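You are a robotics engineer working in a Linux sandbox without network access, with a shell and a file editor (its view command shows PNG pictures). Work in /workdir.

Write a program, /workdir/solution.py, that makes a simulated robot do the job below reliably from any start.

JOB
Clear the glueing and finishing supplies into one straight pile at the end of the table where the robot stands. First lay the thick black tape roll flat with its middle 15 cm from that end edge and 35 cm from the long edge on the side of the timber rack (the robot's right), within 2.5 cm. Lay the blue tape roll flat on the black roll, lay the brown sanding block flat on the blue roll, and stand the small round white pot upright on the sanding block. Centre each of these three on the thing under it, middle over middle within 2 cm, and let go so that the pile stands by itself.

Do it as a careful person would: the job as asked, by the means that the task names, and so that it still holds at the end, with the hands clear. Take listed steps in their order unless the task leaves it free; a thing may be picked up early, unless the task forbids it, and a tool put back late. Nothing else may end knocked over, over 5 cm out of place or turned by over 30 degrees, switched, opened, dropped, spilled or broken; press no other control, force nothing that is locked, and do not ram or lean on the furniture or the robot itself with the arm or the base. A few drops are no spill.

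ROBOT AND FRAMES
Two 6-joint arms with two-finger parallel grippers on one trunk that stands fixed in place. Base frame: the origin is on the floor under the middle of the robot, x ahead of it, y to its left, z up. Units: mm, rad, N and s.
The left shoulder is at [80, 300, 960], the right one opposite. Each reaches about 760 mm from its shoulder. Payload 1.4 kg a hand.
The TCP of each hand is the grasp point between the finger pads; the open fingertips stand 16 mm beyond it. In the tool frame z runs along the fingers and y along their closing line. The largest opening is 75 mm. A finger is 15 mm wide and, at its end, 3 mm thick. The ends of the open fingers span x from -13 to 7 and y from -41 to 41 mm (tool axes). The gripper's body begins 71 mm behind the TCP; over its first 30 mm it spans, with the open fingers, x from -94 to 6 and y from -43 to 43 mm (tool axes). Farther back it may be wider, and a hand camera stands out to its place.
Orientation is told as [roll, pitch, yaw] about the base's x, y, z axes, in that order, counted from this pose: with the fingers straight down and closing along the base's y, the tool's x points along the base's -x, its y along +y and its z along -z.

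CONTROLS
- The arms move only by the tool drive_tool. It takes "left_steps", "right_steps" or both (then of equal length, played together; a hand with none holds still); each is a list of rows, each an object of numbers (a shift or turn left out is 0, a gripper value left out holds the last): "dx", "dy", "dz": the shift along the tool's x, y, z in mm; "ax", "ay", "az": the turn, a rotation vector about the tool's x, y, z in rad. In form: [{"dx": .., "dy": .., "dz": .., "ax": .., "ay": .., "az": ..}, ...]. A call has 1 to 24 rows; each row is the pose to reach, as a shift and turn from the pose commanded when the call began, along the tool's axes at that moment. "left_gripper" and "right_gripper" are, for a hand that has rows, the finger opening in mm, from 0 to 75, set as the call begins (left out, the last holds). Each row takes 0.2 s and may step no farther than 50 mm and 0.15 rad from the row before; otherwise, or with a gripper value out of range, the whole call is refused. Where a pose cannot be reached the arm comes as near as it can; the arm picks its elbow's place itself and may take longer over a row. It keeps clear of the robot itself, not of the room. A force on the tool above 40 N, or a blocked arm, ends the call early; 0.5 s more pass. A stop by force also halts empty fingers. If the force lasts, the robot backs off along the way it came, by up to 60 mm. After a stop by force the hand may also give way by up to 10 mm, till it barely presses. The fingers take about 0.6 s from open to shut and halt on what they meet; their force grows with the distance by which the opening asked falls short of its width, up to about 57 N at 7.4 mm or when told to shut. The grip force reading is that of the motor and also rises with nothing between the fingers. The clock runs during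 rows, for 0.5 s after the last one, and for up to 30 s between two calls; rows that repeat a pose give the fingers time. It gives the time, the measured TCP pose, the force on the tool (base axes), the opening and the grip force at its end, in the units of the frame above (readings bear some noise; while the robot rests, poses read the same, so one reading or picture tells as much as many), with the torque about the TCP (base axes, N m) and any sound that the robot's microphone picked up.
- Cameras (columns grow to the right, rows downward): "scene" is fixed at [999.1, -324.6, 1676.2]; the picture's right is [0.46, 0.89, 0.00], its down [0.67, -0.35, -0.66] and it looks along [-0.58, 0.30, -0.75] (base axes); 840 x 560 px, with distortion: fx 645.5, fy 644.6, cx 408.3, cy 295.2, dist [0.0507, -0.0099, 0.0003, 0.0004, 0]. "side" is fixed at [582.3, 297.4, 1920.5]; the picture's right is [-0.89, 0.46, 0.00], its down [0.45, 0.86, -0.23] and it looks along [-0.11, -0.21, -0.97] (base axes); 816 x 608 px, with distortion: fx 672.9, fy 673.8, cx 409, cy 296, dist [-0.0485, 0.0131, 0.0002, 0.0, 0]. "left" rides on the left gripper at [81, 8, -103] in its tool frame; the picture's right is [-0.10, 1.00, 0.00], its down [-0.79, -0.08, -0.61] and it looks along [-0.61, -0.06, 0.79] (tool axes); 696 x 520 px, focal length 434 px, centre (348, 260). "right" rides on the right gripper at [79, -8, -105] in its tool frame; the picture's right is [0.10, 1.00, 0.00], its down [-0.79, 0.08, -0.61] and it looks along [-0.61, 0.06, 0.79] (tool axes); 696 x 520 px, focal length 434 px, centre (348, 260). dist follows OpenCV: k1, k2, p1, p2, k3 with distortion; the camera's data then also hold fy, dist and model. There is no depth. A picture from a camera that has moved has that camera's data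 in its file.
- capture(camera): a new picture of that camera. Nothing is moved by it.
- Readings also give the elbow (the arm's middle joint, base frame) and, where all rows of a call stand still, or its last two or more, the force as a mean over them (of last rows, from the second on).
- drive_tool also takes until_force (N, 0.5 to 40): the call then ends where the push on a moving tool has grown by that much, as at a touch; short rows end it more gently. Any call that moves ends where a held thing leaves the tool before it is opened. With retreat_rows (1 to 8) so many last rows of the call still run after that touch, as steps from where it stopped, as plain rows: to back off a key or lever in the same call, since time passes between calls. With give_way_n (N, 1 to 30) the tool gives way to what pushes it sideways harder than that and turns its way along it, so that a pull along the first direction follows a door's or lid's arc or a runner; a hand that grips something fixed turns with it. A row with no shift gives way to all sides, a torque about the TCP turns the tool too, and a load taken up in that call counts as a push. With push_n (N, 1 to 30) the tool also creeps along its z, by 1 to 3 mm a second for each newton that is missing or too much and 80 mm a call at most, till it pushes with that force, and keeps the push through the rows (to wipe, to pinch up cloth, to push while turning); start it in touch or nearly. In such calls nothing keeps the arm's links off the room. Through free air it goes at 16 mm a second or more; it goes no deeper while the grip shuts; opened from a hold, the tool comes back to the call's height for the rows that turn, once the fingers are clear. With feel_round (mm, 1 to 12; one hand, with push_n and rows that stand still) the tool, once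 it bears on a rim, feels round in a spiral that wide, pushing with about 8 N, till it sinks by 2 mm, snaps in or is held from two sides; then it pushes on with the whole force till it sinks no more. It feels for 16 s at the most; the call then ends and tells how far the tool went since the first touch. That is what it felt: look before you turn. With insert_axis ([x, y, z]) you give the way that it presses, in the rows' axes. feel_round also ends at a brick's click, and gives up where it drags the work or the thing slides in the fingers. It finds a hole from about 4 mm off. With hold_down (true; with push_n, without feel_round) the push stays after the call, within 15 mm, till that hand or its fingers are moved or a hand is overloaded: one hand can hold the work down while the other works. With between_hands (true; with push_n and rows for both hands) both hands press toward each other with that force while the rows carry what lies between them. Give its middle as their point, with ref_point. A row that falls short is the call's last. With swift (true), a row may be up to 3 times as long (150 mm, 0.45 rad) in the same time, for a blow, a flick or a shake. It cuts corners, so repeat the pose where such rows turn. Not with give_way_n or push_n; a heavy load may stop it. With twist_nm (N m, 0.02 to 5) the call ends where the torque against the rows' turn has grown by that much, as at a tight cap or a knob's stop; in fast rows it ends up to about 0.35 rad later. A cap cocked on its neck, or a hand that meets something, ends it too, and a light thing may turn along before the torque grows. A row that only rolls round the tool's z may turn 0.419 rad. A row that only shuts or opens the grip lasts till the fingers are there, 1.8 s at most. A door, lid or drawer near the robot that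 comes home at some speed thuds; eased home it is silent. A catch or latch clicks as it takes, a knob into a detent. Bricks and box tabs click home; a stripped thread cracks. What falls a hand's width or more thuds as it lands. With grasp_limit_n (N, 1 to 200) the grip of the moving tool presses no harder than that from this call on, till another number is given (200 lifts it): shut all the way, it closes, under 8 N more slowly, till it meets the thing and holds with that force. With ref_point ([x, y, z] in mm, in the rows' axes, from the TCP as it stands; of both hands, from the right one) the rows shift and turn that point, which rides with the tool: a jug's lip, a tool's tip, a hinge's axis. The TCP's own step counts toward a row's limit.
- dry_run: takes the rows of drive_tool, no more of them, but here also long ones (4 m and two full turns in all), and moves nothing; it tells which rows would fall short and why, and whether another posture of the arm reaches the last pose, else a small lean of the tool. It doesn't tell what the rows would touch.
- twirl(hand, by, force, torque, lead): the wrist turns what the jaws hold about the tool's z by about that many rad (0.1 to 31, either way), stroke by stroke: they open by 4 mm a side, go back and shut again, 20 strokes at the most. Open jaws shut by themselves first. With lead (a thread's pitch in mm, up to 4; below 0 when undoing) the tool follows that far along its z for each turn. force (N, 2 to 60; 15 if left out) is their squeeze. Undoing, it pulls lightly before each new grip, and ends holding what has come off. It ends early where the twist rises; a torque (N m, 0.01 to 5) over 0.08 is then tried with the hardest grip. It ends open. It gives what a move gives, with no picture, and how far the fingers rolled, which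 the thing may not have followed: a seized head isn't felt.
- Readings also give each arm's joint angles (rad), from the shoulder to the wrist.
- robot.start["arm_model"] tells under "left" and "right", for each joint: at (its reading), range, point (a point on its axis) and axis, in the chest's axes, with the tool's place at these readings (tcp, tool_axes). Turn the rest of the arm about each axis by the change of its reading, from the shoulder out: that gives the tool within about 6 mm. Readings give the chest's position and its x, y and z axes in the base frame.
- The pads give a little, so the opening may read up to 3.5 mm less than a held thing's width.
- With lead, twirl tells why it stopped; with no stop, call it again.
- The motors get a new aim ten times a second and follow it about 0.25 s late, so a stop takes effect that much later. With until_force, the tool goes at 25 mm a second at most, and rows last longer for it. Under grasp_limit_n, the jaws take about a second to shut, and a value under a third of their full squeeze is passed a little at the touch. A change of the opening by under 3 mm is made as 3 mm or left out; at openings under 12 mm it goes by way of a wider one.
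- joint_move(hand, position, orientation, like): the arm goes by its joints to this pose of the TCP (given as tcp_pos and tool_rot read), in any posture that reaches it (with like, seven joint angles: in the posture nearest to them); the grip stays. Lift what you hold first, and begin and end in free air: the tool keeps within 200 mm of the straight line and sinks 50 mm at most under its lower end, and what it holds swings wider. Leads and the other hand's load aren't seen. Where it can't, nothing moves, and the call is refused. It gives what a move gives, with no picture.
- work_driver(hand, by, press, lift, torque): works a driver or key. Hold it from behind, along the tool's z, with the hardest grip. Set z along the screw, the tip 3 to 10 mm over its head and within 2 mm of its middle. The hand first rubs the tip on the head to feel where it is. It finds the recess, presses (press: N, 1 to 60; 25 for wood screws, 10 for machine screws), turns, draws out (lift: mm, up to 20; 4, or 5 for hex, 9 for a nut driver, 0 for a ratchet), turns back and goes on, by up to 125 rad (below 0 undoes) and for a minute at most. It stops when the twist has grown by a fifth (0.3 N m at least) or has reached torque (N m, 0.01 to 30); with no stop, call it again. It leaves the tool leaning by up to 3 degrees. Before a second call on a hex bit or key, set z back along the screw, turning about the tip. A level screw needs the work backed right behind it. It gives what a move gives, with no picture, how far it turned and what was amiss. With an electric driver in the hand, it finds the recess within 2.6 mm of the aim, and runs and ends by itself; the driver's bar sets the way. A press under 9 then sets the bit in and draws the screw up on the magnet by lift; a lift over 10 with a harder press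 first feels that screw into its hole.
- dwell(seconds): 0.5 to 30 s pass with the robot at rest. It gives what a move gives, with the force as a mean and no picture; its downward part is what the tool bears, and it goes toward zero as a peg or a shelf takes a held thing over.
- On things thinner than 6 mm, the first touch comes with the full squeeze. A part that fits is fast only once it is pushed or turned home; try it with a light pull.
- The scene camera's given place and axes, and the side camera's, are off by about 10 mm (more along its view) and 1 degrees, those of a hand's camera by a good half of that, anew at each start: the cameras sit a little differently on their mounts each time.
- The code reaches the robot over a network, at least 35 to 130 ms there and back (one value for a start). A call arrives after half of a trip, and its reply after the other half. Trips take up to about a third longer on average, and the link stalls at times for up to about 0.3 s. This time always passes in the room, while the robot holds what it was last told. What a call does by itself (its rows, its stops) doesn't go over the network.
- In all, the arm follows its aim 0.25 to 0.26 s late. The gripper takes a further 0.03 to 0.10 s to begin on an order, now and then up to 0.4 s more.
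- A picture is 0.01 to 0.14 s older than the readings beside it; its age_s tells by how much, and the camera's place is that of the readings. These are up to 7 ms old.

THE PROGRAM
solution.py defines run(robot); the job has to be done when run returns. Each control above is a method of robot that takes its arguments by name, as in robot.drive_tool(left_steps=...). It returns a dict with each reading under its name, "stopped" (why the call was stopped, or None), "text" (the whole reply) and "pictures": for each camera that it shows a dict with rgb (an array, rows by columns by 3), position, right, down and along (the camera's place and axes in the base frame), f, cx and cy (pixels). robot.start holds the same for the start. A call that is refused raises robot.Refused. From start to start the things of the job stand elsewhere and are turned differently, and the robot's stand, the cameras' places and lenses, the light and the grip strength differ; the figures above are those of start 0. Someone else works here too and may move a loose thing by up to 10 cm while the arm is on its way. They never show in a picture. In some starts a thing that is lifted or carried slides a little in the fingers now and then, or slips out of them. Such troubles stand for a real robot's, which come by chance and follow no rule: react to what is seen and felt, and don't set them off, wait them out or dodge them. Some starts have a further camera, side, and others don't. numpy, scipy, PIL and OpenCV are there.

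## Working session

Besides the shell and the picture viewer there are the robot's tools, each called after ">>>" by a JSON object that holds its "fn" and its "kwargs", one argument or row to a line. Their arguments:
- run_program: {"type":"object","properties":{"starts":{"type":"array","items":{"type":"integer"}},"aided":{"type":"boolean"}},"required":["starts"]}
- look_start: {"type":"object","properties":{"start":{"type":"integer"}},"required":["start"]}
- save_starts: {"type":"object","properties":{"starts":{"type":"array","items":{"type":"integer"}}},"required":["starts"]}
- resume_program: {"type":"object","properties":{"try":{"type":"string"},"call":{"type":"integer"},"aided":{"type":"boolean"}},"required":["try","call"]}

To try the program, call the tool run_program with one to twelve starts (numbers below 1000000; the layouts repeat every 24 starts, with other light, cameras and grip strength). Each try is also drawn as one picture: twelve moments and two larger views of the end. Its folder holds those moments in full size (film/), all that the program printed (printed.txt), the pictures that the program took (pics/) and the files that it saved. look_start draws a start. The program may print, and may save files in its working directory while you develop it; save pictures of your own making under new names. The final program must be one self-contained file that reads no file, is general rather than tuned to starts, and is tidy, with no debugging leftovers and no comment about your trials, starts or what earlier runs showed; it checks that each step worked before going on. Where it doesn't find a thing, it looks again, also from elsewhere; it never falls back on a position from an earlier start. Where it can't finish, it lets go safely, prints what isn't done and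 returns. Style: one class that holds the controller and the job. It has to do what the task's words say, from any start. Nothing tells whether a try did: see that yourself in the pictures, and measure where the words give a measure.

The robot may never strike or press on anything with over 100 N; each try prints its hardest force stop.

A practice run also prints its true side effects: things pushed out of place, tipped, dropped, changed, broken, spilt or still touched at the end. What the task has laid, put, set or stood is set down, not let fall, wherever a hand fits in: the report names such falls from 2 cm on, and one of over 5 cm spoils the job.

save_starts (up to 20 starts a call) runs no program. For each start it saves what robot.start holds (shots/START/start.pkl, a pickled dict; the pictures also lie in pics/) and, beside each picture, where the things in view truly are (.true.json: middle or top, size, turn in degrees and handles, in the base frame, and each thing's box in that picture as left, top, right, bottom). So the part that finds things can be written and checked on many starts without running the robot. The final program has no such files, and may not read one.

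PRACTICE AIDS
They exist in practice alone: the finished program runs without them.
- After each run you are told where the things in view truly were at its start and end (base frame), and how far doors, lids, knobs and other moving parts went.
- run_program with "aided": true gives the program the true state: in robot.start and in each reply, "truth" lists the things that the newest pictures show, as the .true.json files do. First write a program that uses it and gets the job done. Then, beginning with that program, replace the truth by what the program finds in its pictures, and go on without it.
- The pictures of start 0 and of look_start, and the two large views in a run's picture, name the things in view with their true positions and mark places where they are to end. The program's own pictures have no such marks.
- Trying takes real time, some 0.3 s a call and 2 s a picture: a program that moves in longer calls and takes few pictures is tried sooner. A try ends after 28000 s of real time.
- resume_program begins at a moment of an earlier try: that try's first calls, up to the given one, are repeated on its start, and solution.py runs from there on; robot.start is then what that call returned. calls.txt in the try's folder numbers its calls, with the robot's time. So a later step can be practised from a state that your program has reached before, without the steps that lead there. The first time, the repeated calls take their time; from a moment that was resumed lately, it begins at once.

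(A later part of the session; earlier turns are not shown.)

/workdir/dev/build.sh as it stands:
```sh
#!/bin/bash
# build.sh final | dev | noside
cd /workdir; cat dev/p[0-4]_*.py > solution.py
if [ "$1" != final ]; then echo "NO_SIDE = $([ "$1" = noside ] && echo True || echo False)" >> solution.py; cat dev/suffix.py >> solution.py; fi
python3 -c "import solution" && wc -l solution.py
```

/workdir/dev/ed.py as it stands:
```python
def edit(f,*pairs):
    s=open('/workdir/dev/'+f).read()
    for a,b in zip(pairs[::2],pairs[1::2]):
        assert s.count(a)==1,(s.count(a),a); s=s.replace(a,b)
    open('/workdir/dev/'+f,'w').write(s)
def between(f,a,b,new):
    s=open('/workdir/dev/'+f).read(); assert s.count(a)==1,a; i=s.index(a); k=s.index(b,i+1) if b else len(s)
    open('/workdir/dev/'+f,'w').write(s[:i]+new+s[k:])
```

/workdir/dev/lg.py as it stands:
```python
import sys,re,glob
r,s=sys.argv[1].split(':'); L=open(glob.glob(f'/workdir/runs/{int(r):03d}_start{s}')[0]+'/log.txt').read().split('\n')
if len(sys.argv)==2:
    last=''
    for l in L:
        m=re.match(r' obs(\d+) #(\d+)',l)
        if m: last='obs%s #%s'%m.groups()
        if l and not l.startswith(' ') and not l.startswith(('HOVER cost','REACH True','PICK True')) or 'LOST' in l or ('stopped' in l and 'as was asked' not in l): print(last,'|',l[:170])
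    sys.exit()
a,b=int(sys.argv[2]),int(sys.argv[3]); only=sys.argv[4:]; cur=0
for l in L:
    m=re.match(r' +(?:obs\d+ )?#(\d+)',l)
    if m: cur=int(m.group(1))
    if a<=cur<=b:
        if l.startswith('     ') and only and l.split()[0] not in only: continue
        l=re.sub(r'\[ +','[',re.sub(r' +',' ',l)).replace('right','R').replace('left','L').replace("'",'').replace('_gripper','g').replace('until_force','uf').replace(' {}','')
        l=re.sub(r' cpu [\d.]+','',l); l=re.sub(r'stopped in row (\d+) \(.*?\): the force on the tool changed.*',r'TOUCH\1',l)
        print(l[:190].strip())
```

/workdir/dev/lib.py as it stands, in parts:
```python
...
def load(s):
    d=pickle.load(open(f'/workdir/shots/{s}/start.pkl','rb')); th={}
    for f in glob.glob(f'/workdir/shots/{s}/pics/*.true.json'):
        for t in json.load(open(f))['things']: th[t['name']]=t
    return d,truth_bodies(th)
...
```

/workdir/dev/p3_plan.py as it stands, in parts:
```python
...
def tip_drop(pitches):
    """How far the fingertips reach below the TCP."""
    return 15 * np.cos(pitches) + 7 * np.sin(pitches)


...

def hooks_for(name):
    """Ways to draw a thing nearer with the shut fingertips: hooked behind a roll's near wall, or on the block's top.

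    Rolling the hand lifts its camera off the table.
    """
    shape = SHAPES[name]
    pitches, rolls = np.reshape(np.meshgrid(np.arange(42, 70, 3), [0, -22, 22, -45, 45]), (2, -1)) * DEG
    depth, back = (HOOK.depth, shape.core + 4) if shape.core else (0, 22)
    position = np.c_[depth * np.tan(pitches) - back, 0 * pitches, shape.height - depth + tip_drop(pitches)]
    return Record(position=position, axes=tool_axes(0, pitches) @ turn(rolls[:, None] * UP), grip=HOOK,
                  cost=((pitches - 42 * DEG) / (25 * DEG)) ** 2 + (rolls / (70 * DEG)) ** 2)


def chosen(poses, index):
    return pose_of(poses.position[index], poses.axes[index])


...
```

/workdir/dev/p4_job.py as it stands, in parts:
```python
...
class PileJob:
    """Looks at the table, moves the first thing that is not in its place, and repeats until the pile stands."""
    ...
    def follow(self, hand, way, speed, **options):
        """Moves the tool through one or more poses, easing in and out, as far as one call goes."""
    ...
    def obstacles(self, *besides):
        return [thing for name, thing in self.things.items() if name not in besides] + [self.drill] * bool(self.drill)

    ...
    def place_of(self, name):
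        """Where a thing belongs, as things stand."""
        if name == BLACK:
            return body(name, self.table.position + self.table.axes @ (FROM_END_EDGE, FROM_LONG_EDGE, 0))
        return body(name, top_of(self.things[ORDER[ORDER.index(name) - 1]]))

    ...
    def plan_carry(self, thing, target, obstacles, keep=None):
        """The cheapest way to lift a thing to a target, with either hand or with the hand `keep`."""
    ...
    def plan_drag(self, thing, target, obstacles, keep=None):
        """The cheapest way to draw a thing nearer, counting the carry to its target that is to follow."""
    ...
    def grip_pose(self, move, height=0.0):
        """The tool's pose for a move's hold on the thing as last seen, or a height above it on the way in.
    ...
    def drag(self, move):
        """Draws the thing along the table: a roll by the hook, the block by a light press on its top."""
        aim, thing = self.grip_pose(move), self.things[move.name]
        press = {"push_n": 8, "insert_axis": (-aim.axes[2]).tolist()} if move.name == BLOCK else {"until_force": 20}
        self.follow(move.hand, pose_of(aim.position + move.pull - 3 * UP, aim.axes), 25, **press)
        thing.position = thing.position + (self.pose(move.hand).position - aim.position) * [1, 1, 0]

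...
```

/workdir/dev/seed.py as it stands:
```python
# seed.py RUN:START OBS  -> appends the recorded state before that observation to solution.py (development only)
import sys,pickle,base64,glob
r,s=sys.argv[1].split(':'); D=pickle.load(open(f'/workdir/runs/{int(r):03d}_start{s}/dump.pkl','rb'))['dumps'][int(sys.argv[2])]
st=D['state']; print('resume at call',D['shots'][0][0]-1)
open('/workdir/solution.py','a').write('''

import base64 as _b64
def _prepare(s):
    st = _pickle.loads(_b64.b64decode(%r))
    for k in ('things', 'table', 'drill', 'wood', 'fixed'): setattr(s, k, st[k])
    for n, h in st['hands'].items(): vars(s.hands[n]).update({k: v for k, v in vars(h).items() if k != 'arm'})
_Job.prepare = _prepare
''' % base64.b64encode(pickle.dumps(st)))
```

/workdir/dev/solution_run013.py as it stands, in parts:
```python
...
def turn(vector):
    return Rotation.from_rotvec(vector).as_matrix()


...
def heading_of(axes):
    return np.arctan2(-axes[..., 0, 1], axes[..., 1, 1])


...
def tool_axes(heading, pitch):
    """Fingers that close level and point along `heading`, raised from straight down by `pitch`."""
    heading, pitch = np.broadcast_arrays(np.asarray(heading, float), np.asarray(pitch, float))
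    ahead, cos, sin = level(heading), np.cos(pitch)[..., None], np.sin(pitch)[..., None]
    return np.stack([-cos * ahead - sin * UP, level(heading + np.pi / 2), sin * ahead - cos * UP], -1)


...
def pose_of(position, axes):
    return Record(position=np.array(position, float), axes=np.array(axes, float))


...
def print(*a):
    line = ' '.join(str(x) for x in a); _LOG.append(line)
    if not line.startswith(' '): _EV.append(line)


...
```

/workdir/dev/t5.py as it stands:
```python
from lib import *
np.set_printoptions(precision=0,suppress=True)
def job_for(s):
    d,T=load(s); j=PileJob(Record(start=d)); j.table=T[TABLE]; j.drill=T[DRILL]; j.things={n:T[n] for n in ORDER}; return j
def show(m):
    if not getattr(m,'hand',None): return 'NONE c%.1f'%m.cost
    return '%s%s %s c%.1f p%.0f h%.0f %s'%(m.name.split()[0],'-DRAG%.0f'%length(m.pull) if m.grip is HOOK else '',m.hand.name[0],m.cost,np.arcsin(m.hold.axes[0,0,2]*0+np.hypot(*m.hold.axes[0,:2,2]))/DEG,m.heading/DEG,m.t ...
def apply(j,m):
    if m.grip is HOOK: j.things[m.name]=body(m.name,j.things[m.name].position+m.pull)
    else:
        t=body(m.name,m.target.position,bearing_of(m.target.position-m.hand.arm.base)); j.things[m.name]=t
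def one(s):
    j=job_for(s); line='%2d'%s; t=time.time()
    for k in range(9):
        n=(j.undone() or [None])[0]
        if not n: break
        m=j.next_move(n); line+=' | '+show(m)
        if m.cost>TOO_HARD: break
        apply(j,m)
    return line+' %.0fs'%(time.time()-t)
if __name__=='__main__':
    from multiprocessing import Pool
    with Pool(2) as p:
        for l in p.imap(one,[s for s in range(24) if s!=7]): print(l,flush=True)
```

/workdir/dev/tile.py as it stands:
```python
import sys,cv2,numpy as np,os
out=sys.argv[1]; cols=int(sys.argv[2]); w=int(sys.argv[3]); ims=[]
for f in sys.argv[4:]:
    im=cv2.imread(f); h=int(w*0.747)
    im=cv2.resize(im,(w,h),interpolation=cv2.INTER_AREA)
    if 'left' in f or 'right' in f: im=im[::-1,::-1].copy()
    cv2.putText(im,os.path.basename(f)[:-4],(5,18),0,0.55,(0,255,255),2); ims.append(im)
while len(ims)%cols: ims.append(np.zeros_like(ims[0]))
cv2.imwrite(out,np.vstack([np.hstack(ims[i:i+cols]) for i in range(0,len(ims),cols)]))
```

>>> {"fn": "resume_program", "kwargs": {
  "try": "017_start66",
  "call": 91,
  "aided": true
}}

```text
start 66: the program ran to its end; ended at 148 s after 27 calls; force stops 0; side effects: sanding block is still touched; picture: runs/018_start66/film.png
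truly, at the start (base frame, mm): duct tape middle [518.0, -127.0, 924.0], turned 54.0 degrees; near table end top [540.0, 90.0, 900.0], turned -90.0 degrees; masking tape middle [665.0, 185.0, 912.0], turned -76.0 degrees; sanding block middle [507.0, 177.0, 915.0], turned 0.0 degrees; glue pot middle [458.0, -287.0, 923.0], turned 76.0 degrees; number 5 battery pack middle [539.0, 346.0, 925.0], turned 80.0 degrees; cordless screwdriver middle [536.0, 329.0, 1039.0], turned 80.0 degrees; cordless screwdriver trigger middle [541.0, 355.0, 1046.0], slid to -0.0 (shut 0.0, open 8.0); cordless screwdriver direction switch middle [533.0, 339.0, 1065.0], slid to 5.0 (shut -5.0, open 5.0); cordless screwdriver clutch ring middle [549.0, 400.0, 1098.0], turned to 270.0 degrees (shut 0.0, open 270.0); cordless screwdriver gear switch middle [538.0, 338.0, 1130.0], slid to 0.0 (shut 0.0, open 11.0); cordless screwdriver chuck middle [555.0, 437.0, 1098.0], turned to 0.0 degrees (shut 0.0, open 360.0)
truly, at the end (base frame, mm): duct tape middle [551.0, -6.0, 924.0], turned 61.0 degrees; near table end top [540.0, 90.0, 900.0], turned -90.0 degrees; masking tape middle [556.0, -9.0, 960.0], turned -101.0 degrees; sanding block middle [537.0, 242.0, 915.0], turned -4.0 degrees; glue pot middle [458.0, -287.0, 923.0], turned 76.0 degrees; number 5 battery pack middle [539.0, 346.0, 925.0], turned 80.0 degrees; cordless screwdriver middle [536.0, 329.0, 1039.0], turned 80.0 degrees; cordless screwdriver trigger middle [541.0, 355.0, 1046.0], slid to -0.0 (shut 0.0, open 8.0); cordless screwdriver direction switch middle [533.0, 339.0, 1065.0], slid to 5.0 (shut -5.0, open 5.0); cordless screwdriver gear switch middle [538.0, 338.0, 1130.0], slid to 0.0 (shut 0.0, open 11.0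); cordless screwdriver clutch ring middle [549.0, 400.0, 1098.0], turned to 270.0 degrees (shut 0.0, open 270.0); cordless screwdriver chuck middle [555.0, 437.0, 1098.0], turned to 0.0 degrees (shut 0.0, open 360.0); glue bottle middle [780.0, 530.0, 984.0], turned -170.0 degrees; glue bottle cap middle [780.0, 530.0, 1063.0], turned -170.0 degrees
truly, parts that move: cordless screwdriver trigger slides from 0 (shut) to 8 (open) mm: -0 at the start, -0 to -0 on the way, -0 at the end; cordless screwdriver direction switch slides from -5 (shut) to 5 (open) mm: 5 at the start, 5 to 5 on the way, 5 at the end; cordless screwdriver clutch ring turns from 0 (shut) to 270 (open) degrees: 270 at the start, 270 to 270 on the way, 270 at the end; cordless screwdriver gear switch slides from 0 (shut) to 11 (open) mm: 0 at the start, 0 to 0 on the way, 0 at the end; cordless screwdriver chuck turns from 0 (shut) to 360 (open) degrees: 0 at the start, 0 to 0 on the way, 0 at the end
8 [0.46, -0.48, 0.75] F [0.0, -0.4, 3.2] [4.0, -0.6, 4.8] z 934.7 tcp [-1.0, -2.7, -2.7] block [1.0, 0.0, 0.0] None
16 [0.46, -0.49, 0.74] F [0.6, -0.7, 5.4] [4.1, 0.0, 8.5] z 933.0 tcp [3.7, -1.3, -3.2] block [2.0, 0.0, 0.0] None
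8 [-0.02, -0.66, 0.75] F [-0.2, -1.3, 2.0] [3.9, -0.8, 3.3] z 936.4 tcp [-4.9, -2.9, -6.6] block [1.0, 0.0, 0.0] None
16 [-0.01, -0.67, 0.75] F [-0.6, 1.0, 4.9] [4.1, -1.1, 7.6] z 930.5 tcp [1.0, -3.0, -3.5] block [2.0, 0.0, 0.0] None
```

```bash
cd /workdir/dev && cat > t24.py <<'E'
from t5 import *
import t5
G=t5.PileJob.plan_carry.__globals__
def hooks(edge):
    def f(name):
        shape = SHAPES[name]
        pitches, rolls = np.reshape(np.meshgrid(np.arange(42, 70, 3), [0, -22, 22, -45, 45]), (2, -1)) * DEG
        ahead = HOOK.depth * np.tan(pitches) + edge - 4
        return Record(position=np.c_[ahead, 0 * ahead, shape.height - HOOK.depth + tip_drop(pitches)], grip=HOOK,
                  axes=tool_axes(0, pitches) @ turn(rolls[:, None] * UP), cost=((pitches - 42 * DEG) / (25 * DEG)) ** 2 + (rolls / (70 * DEG)) ** 2)
    return f
def holds(backs,skews):
    def f(name):
        shape = SHAPES[name]
        p,b,s=np.reshape(np.meshgrid(PITCHES,backs,np.array(skews)*DEG),(3,-1))
        return Record(position=np.c_[-b,0*b, shape.height - shape.depth + tip_drop(p)], grip=shape, axes=tool_axes(s, p),
                  cost=0.4 * ((p - 36 * DEG) / (20 * DEG)) ** 2 + (b / 32) ** 2+(s/(10*DEG))**2)
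    return f
H0=G['holds_for']
def case(c):
    s,new,c0=c; j=job_for(s)
    for n in ORDER[:2]: j.things[n]=j.place_of(n)
    j.things[BLOCK]=new; line='%2d %s h%3.0f c%3.0f'%(s,new.position[:2],heading_of(new.axes)/DEG,c0); cs=[]
    G['holds_for']=H0; G['hooks_for']=hooks(58); m=j.plan_drag(new,j.place_of(BLOCK),j.obstacles()); line+=' | '+show(m)[7:-13]; cs.append(m.cost)
    for b,sk in (((34,44,52),(0,)),((34,44,52),(0,-12,12))):
        G['holds_for']=holds(b,sk); m=j.plan_carry(new,j.place_of(BLOCK),j.obstacles()); line+=' | '+show(m)[7:-13]+' b%.0f'%m.hold.position[0,0]; cs.append(m.cost)
    return cs,line
if __name__=='__main__':
    from multiprocessing import Pool
    cases=[c for c in pickle.load(open('/tmp/blockcases.pkl','rb')) if c[2]>8]; C=[]
    with Pool(2) as p:
        for cs,l in p.imap(case,cases): print(l,flush=True); C.append(cs)
    C=np.array(C); print((C>14).sum(0),(C>8).sum(0),(C[:,:2].min(1)>14).sum())
E
OMP_NUM_THREADS=1 python3 t24.py
```

```text
 0 [540. 233.] h -1 c 11 | -DRAG60 l c4.7 p57 h1 |  l c4.2 p52 h- b-52 |  l c4.2 p52 h- b-52
 1 [597. 201.] h-10 c 12 | -DRAG80 l c4.5 p48 h |  l c42.4 p34 h-1 b-34 |  l c26.2 p36 h-1 b-34
 1 [590. 228.] h  4 c 42 | -DRAG80 l c3.6 p54 h4 |  l c91.0 p54 h b-52 |  l c28.8 p54 h b-52
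 2 [533. 244.] h -6 c 10 | -DRAG60 l c9.5 p63 h |  l c7.0 p46 h- b-52 |  l c7.0 p46 h- b-52
 2 [549. 205.] h -8 c 25 | -DRAG80 l c2.8 p48 h1 |  l c6.8 p52 h- b-52 |  l c5.8 p49 h- b-52
 4 [549. 226.] h -2 c 14 | -DRAG80 l c3.8 p57 h2 |  l c5.8 p52 h- b-52 |  l c5.3 p52 h- b-44
 6 [602. 139.] h  4 c 40 | -DRAG80 l c3.0 p48 h-2 |  l c36.8 p46 h b-44 |  l c30.0 p36 h b-52
 6 [587. 164.] h 10 c  8 | -DRAG80 l c2.4 p45 h-1 |  l c6.5 p46 h1 b-52 |  l c4.5 p44 h1 b-34
 8 [547. 194.] h -4 c 26 | -DRAG80 l c10.4 p54 h1 |  l c7.8 p52 h- b-52 |  l c7.8 p52 h- b-52
 9 [639. 224.] h 14 c 30 | -DRAG80 l c4.2 p54 h1 |  l c14.2 p52 h1 b-52 |  l c7.4 p52 h1 b-52
 9 [620. 194.] h-12 c 13 | -DRAG80 l c3.4 p48 h- |  l c17.3 p52 h-1 b-34 |  l c10.8 p52 h-1 b-34
 9 [608. 217.] h-11 c 89 | -DRAG80 l c3.6 p51 h2 |  l c16.8 p54 h-1 b-52 |  l c9.2 p52 h-1 b-52
 9 [607. 234.] h -9 c 80 | -DRAG80 l c4.8 p57 h2 |  l c24.4 p54 h- b-52 |  l c11.8 p52 h- b-52
 9 [636. 239.] h -4 c244 | -DRAG80 l c6.0 p60 h3 |  l c119.6 p56 h- b-52 |  l c73.2 p56 h- b-52
12 [548.  42.] h 11 c 11 | -DRAG80 l c3.1 p42 h-1 |  r c6.3 p52 h1 b-52 |  r c6.3 p52 h1 b-52
13 [626. 218.] h 12 c 16 | -DRAG80 l c3.7 p54 h2 |  l c8.8 p52 h1 b-52 |  l c6.3 p52 h1 b-52
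13 [632. 205.] h  1 c 17 | -DRAG80 l c3.5 p51 h |  l c13.0 p52 h b-52 |  l c8.0 p52 h b-52
13 [631. 213.] h-13 c101 | -DRAG80 l c4.5 p54 h |  l c166.7 p56 h-1 b-52 |  l c76.0 p54 h-1 b-52
13 [623. 200.] h-11 c 34 | -DRAG80 l c3.5 p48 h- |  l c38.5 p49 h-1 b-34 |  l c20.3 p52 h-1 b-34
14 [588.  59.] h 10 c 15 | -DRAG80 l c2.7 p51 h-1 |  r c9.5 p49 h1 b-52 |  l c6.7 p49 h1 b-34
15 [585. -20.] h-14 c 14 | -DRAG80 l c4.9 p60 h-40  |  l c7.8 p44 h-14  b-52 |  l c7.8 p44 h-14  b-52
15 [583.  -2.] h  8 c 25 | -DRAG80 l c3.2 p54 h-32  |  r c18.8 p54 h8  b-52 |  l c10.9 p52 h8  b-52
18 [580. 115.] h 13 c  9 | -DRAG80 l c2.5 p45 h-1 |  r c6.6 p49 h1 b-52 |  l c4.6 p44 h1 b-34
18 [575. 241.] h -9 c247 | -DRAG80 l c6.0 p60 h4 |  l c147.8 p56 h- b-52 |  l c55.2 p54 h- b-52
18 [569. 239.] h-14 c273 | -DRAG80 l c6.2 p60 h3 |  l c123.9 p56 h-1 b-52 |  l c41.7 p54 h-1 b-52
20 [545. 174.] h-13 c 30 | -DRAG80 l c4.0 p54 h2 |  l c11.6 p54 h-1 b-52 |  l c6.7 p52 h-1 b-52
20 [543. 181.] h -1 c 11 | -DRAG60 l c4.5 p57 h1 |  l c4.3 p52 h- b-52 |  l c4.3 p52 h- b-52
20 [551. 161.] h -7 c 34 | -DRAG80 l c3.2 p54 h |  l c6.8 p52 h- b-52 |  l c5.8 p49 h- b-52
20 [554. 177.] h-14 c 94 | -DRAG80 l c4.2 p57 h2 |  l c28.5 p54 h-1 b-52 |  l c13.2 p54 h-1 b-52
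21 [590. 134.] h 13 c116 | -DRAG80 l c4.7 p60 h32  |  r c43.8 p54 h13  b-52 |  r c19.1 p52 h13  b-52
21 [565. 142.] h  4 c 69 | -DRAG80 l c6.8 p60 h32  |  l c14.0 p54 h4  b-52 |  r c8.4 p52 h4  b-52
21 [601.  92.] h -9 c 14 | -DRAG80 l c4.3 p54 h8  |  l c15.4 p46 h-9  b-34 |  l c11.2 p52 h-9  b-34
[ 0 17  9] [ 2 21 16] 0
```

```bash
cd /workdir/dev && cat > /tmp/e.py <<'E'
import sys; sys.path.insert(0,'/workdir/dev')
from ed import *
between('p3_plan.py','def hooks_for','def chosen','''def hooks_for(name):
    """Ways to hook the shut fingertips behind a roll's near wall or the block's far edge.

    Rolling the hand lifts its camera off the table.
    """
    shape = SHAPES[name]
    pitches, rolls = np.reshape(np.meshgrid(np.arange(42, 70, 3), [0, -22, 22, -45, 45]), (2, -1)) * DEG
    ahead = HOOK.depth * np.tan(pitches) + (shape.half[0] if name == BLOCK else -shape.core - 4)
    return Record(position=np.c_[ahead, 0 * ahead, shape.height - HOOK.depth + tip_drop(pitches)], grip=HOOK,
                  axes=tool_axes(0, pitches) @ turn(rolls[:, None] * UP),
                  cost=((pitches - 42 * DEG) / (25 * DEG)) ** 2 + (rolls / (70 * DEG)) ** 2)


''')
edit('p4_job.py','''        """Draws the thing along the table: a roll by the hook, the block by a light press on its top."""
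        aim, thing = self.grip_pose(move), self.things[move.name]
        press = {"push_n": 8, "insert_axis": (-aim.axes[2]).tolist()} if move.name == BLOCK else {"until_force": 20}
        self.follow(move.hand, pose_of(aim.position + move.pull - 3 * UP, aim.axes), 25, **press)
''','''        """Draws the hooked thing along the table."""
        aim, thing = self.grip_pose(move), self.things[move.name]
        self.follow(move.hand, pose_of(aim.position + move.pull - 3 * UP, aim.axes), 25, until_force=20)
''')
E
python3 /tmp/e.py; ./build.sh noside && python3 seed.py 15:66 -1
```

```text
1529 solution.py
resume at call 76
```

>>> {"fn": "resume_program", "kwargs": {
  "try": "015_start66",
  "call": 79,
  "aided": true
}}

```text
start 66: the program ran to its end; ended at 203 s after 88 calls; force stops 0; side effects: none; picture: runs/019_start66/film.png
truly, at the start (base frame, mm): duct tape middle [518.0, -127.0, 924.0], turned 54.0 degrees; near table end top [540.0, 90.0, 900.0], turned -90.0 degrees; masking tape middle [665.0, 185.0, 912.0], turned -76.0 degrees; sanding block middle [507.0, 177.0, 915.0], turned 0.0 degrees; glue pot middle [458.0, -287.0, 923.0], turned 76.0 degrees; number 5 battery pack middle [539.0, 346.0, 925.0], turned 80.0 degrees; cordless screwdriver middle [536.0, 329.0, 1039.0], turned 80.0 degrees; cordless screwdriver trigger middle [541.0, 355.0, 1046.0], slid to -0.0 (shut 0.0, open 8.0); cordless screwdriver direction switch middle [533.0, 339.0, 1065.0], slid to 5.0 (shut -5.0, open 5.0); cordless screwdriver clutch ring middle [549.0, 400.0, 1098.0], turned to 270.0 degrees (shut 0.0, open 270.0); cordless screwdriver gear switch middle [538.0, 338.0, 1130.0], slid to 0.0 (shut 0.0, open 11.0); cordless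 screwdriver chuck middle [555.0, 437.0, 1098.0], turned to 0.0 degrees (shut 0.0, open 360.0)
truly, at the end (base frame, mm): duct tape middle [551.0, -6.0, 924.0], turned 61.0 degrees; near table end top [540.0, 90.0, 900.0], turned -90.0 degrees; masking tape middle [556.0, -9.0, 960.0], turned -101.0 degrees; sanding block middle [560.0, -14.0, 988.0], turned -30.0 degrees; glue pot middle [563.0, -10.0, 1026.0], turned 112.0 degrees; cordless screwdriver direction switch middle [533.0, 339.0, 1065.0], slid to 5.0 (shut -5.0, open 5.0); cordless screwdriver middle [536.0, 329.0, 1039.0], turned 80.0 degrees; cordless screwdriver gear switch middle [538.0, 338.0, 1130.0], slid to 0.0 (shut 0.0, open 11.0); cordless screwdriver trigger middle [541.0, 355.0, 1046.0], slid to -0.0 (shut 0.0, open 8.0); cordless screwdriver clutch ring middle [549.0, 400.0, 1098.0], turned to 270.0 degrees (shut 0.0, open 270.0); number 5 battery pack middle [539.0, 346.0, 925.0], turned 80.0 degrees; cordless screwdriver chuck middle [555.0, 437.0, 1098.0], turned to 0.0 degrees (shut 0.0, open 360.0)
truly, parts that move: cordless screwdriver trigger slides from 0 (shut) to 8 (open) mm: -0 at the start, -0 to -0 on the way, -0 at the end; cordless screwdriver direction switch slides from -5 (shut) to 5 (open) mm: 5 at the start, 5 to 5 on the way, 5 at the end; cordless screwdriver clutch ring turns from 0 (shut) to 270 (open) degrees: 270 at the start, 270 to 270 on the way, 270 at the end; cordless screwdriver gear switch slides from 0 (shut) to 11 (open) mm: 0 at the start, 0 to 0 on the way, 0 at the end; cordless screwdriver chuck turns from 0 (shut) to 360 (open) degrees: 0 at the start, 0 to 0 on the way, 0 at the end
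block-drag left c11.3; block left c0.3; pot right c0.3; The pile stands.
```

```bash
cd /workdir/dev && python3 lg.py 19:66 0 28 block | cut -c1-170; python3 tile.py /tmp/a.png 3 500 $(ls ../runs/019_start66/pics/*scene.png | sed -n '2p;4p;5p') $(ls ../runs/019_start66/pics/*left.png | sed -n '3p;5p;6p') && echo ok
```

```text
obs0 #3 r lean[-0.5 2.1 2.9] shift[-10.4 22.8 -4.4] l lean[0.7 -5.3 -4.6] shift[-0.4 20. 10.1]
block [544.7 265.2 915. ] tilt 0.0 ERR[0.7 20.2 0. ] truetilt 0 sc 1.00/1.00 ri 1.00/0.23 le 1.00/1.00
MOVE for block : block-drag L -> [551.9 10.4 973. ] cost 11.3 hold [[67.4 0. 35.5]] pitch 54 heading 16
#4 L n=20 d=297 {Lg: 0.0} -> [594.8 258.8 951. ] F[8.6 -1.8 0.6] gap 0.0 40N t=111
obs1 #6 l lean[1.1 -4. -2.9] shift[-2.1 18.8 12.7]
block [544.5 264.7 915. ] tilt 0.0 ERR[0.5 19.7 0. ] truetilt 0 le 1.00/0.40 sc 1.00/0.59
HOVER cost 10.8 pitch 54 heading 16
#7 L n=3 d=12 {Lg: 0.0} -> [598.6 259.6 940.4] F[0.2 -1.3 -1.9] gap 0.0 41N t=114
obs2 #9 l lean[0.9 -3.9 -2.8] shift[-2.1 16.2 14.1]
block [544.6 264.5 915. ] tilt 0.0 ERR[0.6 19.5 0. ] truetilt 0 le 1.00/0.40 sc 1.00/0.56
#10 L n=5 d=24 {uf: 18, Lg: 0.0} -> [609.5 267.8 931.3] F[-5.7 0.8 -0.3] gap 0.0 39N t=116
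obs3 #12 l lean[0.9 -3.8 -2.8] shift[-2.3 16.7 14.7]
block [544.5 264.4 915. ] tilt 0.0 ERR[0.5 19.4 0. ] truetilt 0 le 1.00/0.39 sc 1.00/0.17
#13 L n=3 d=11 {uf: 18, Lg: 0.0} -> [614.1 266.5 924.4] F[0.8 0.1 2.8] gap 0.0 40N t=118
obs4 #15 l lean[0.9 -3.8 -2.8] shift[-2.3 16.7 14.7]
block [544.5 264.4 915. ] tilt 0.0 ERR[0.5 19.4 0. ] truetilt 0 le 0.00/0.00 sc 1.00/0.14
REACH True
#16 L n=18 d=83 {uf: 20} -> [545.2 247.9 920. ] F[5.9 1.1 1.7] gap 0.0 40N t=123
#17 L n=6 d=0 {Lg: 0.0} -> [545.1 247.8 920. ] F[4.9 -0.5 1. ] gap 0.0 40N t=125
#18 L n=7 d=44 -> [520.7 243.2 943.9] F[-1.6 2.2 -2.9] gap 0.0 40N t=127
#19 L n=13 d=236 {Lg: 75.0} -> [327.9 247.5 1081.4] F[-1. -0.1 -2. ] gap 75.1 0N t=130
obs5 #22 r lean[-0.3 2. 3. ] shift[-10. 22. -5.] l lean[0.5 -4.6 -4.7] shift[0.5 21.8 11.7]
block [466.9 246.1 915. ] tilt 0.0 ERR[-0.1 22.1 0. ] truetilt 0 sc 0.99/0.86 ri 0.00/0.00 le 0.96/1.00
MOVE for block : block L -> [552. 10.5 973. ] cost 0.3 hold [[0. 0. 22.4]] pitch 46 heading -2
#23 L n=9 d=190 {Lg: 75.0} -> [465.2 226.3 965. ] F[1.2 0.1 1.6] gap 75.1 0N t=135
obs6 #25 l lean[1.7 -4.8 -4. ] shift[-3. 20.5 14.2]
block [466.7 246.1 915. ] tilt 0.0 ERR[-0.3 22.1 0. ] truetilt 0 le 0.97/0.49 sc 0.99/0.86
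HOVER cost 0.3 pitch 46 heading -3
#26 L n=5 d=24 {Lg: 75.0} -> [469.3 224.7 939.6] F[-1.9 -0.8 1.6] gap 75.1 0N t=137
obs7 #28 l lean[1.7 -5.2 -4.3] shift[-2.8 18.7 13.8]
block [466.7 246.2 915. ] tilt 0.0 ERR[-0.3 22.2 -0. ] truetilt 0 le 0.88/0.62 sc 0.98/0.82
ok
```

View /tmp/a.png

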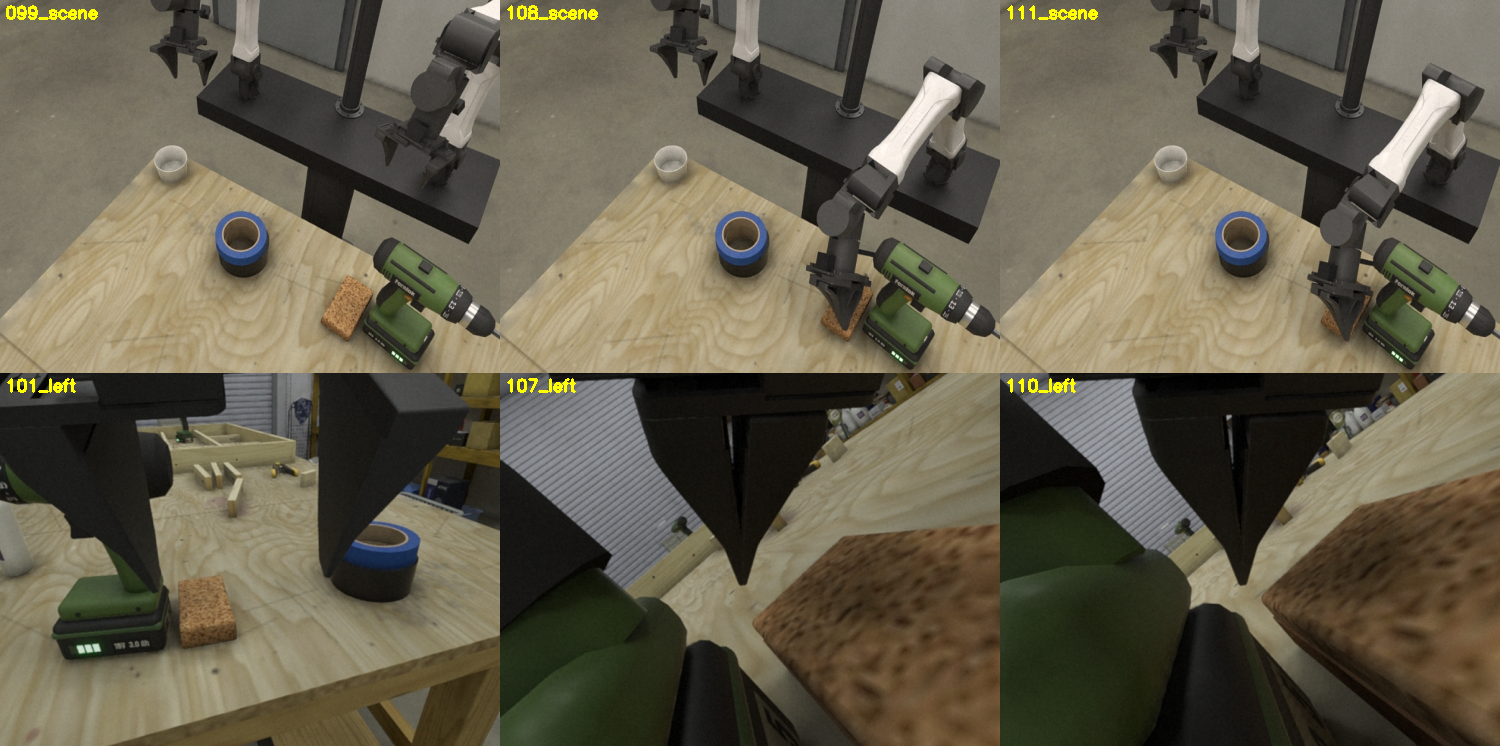

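```bash
cd /workdir/dev && ./build.sh dev
```

```text
1529 solution.py
```

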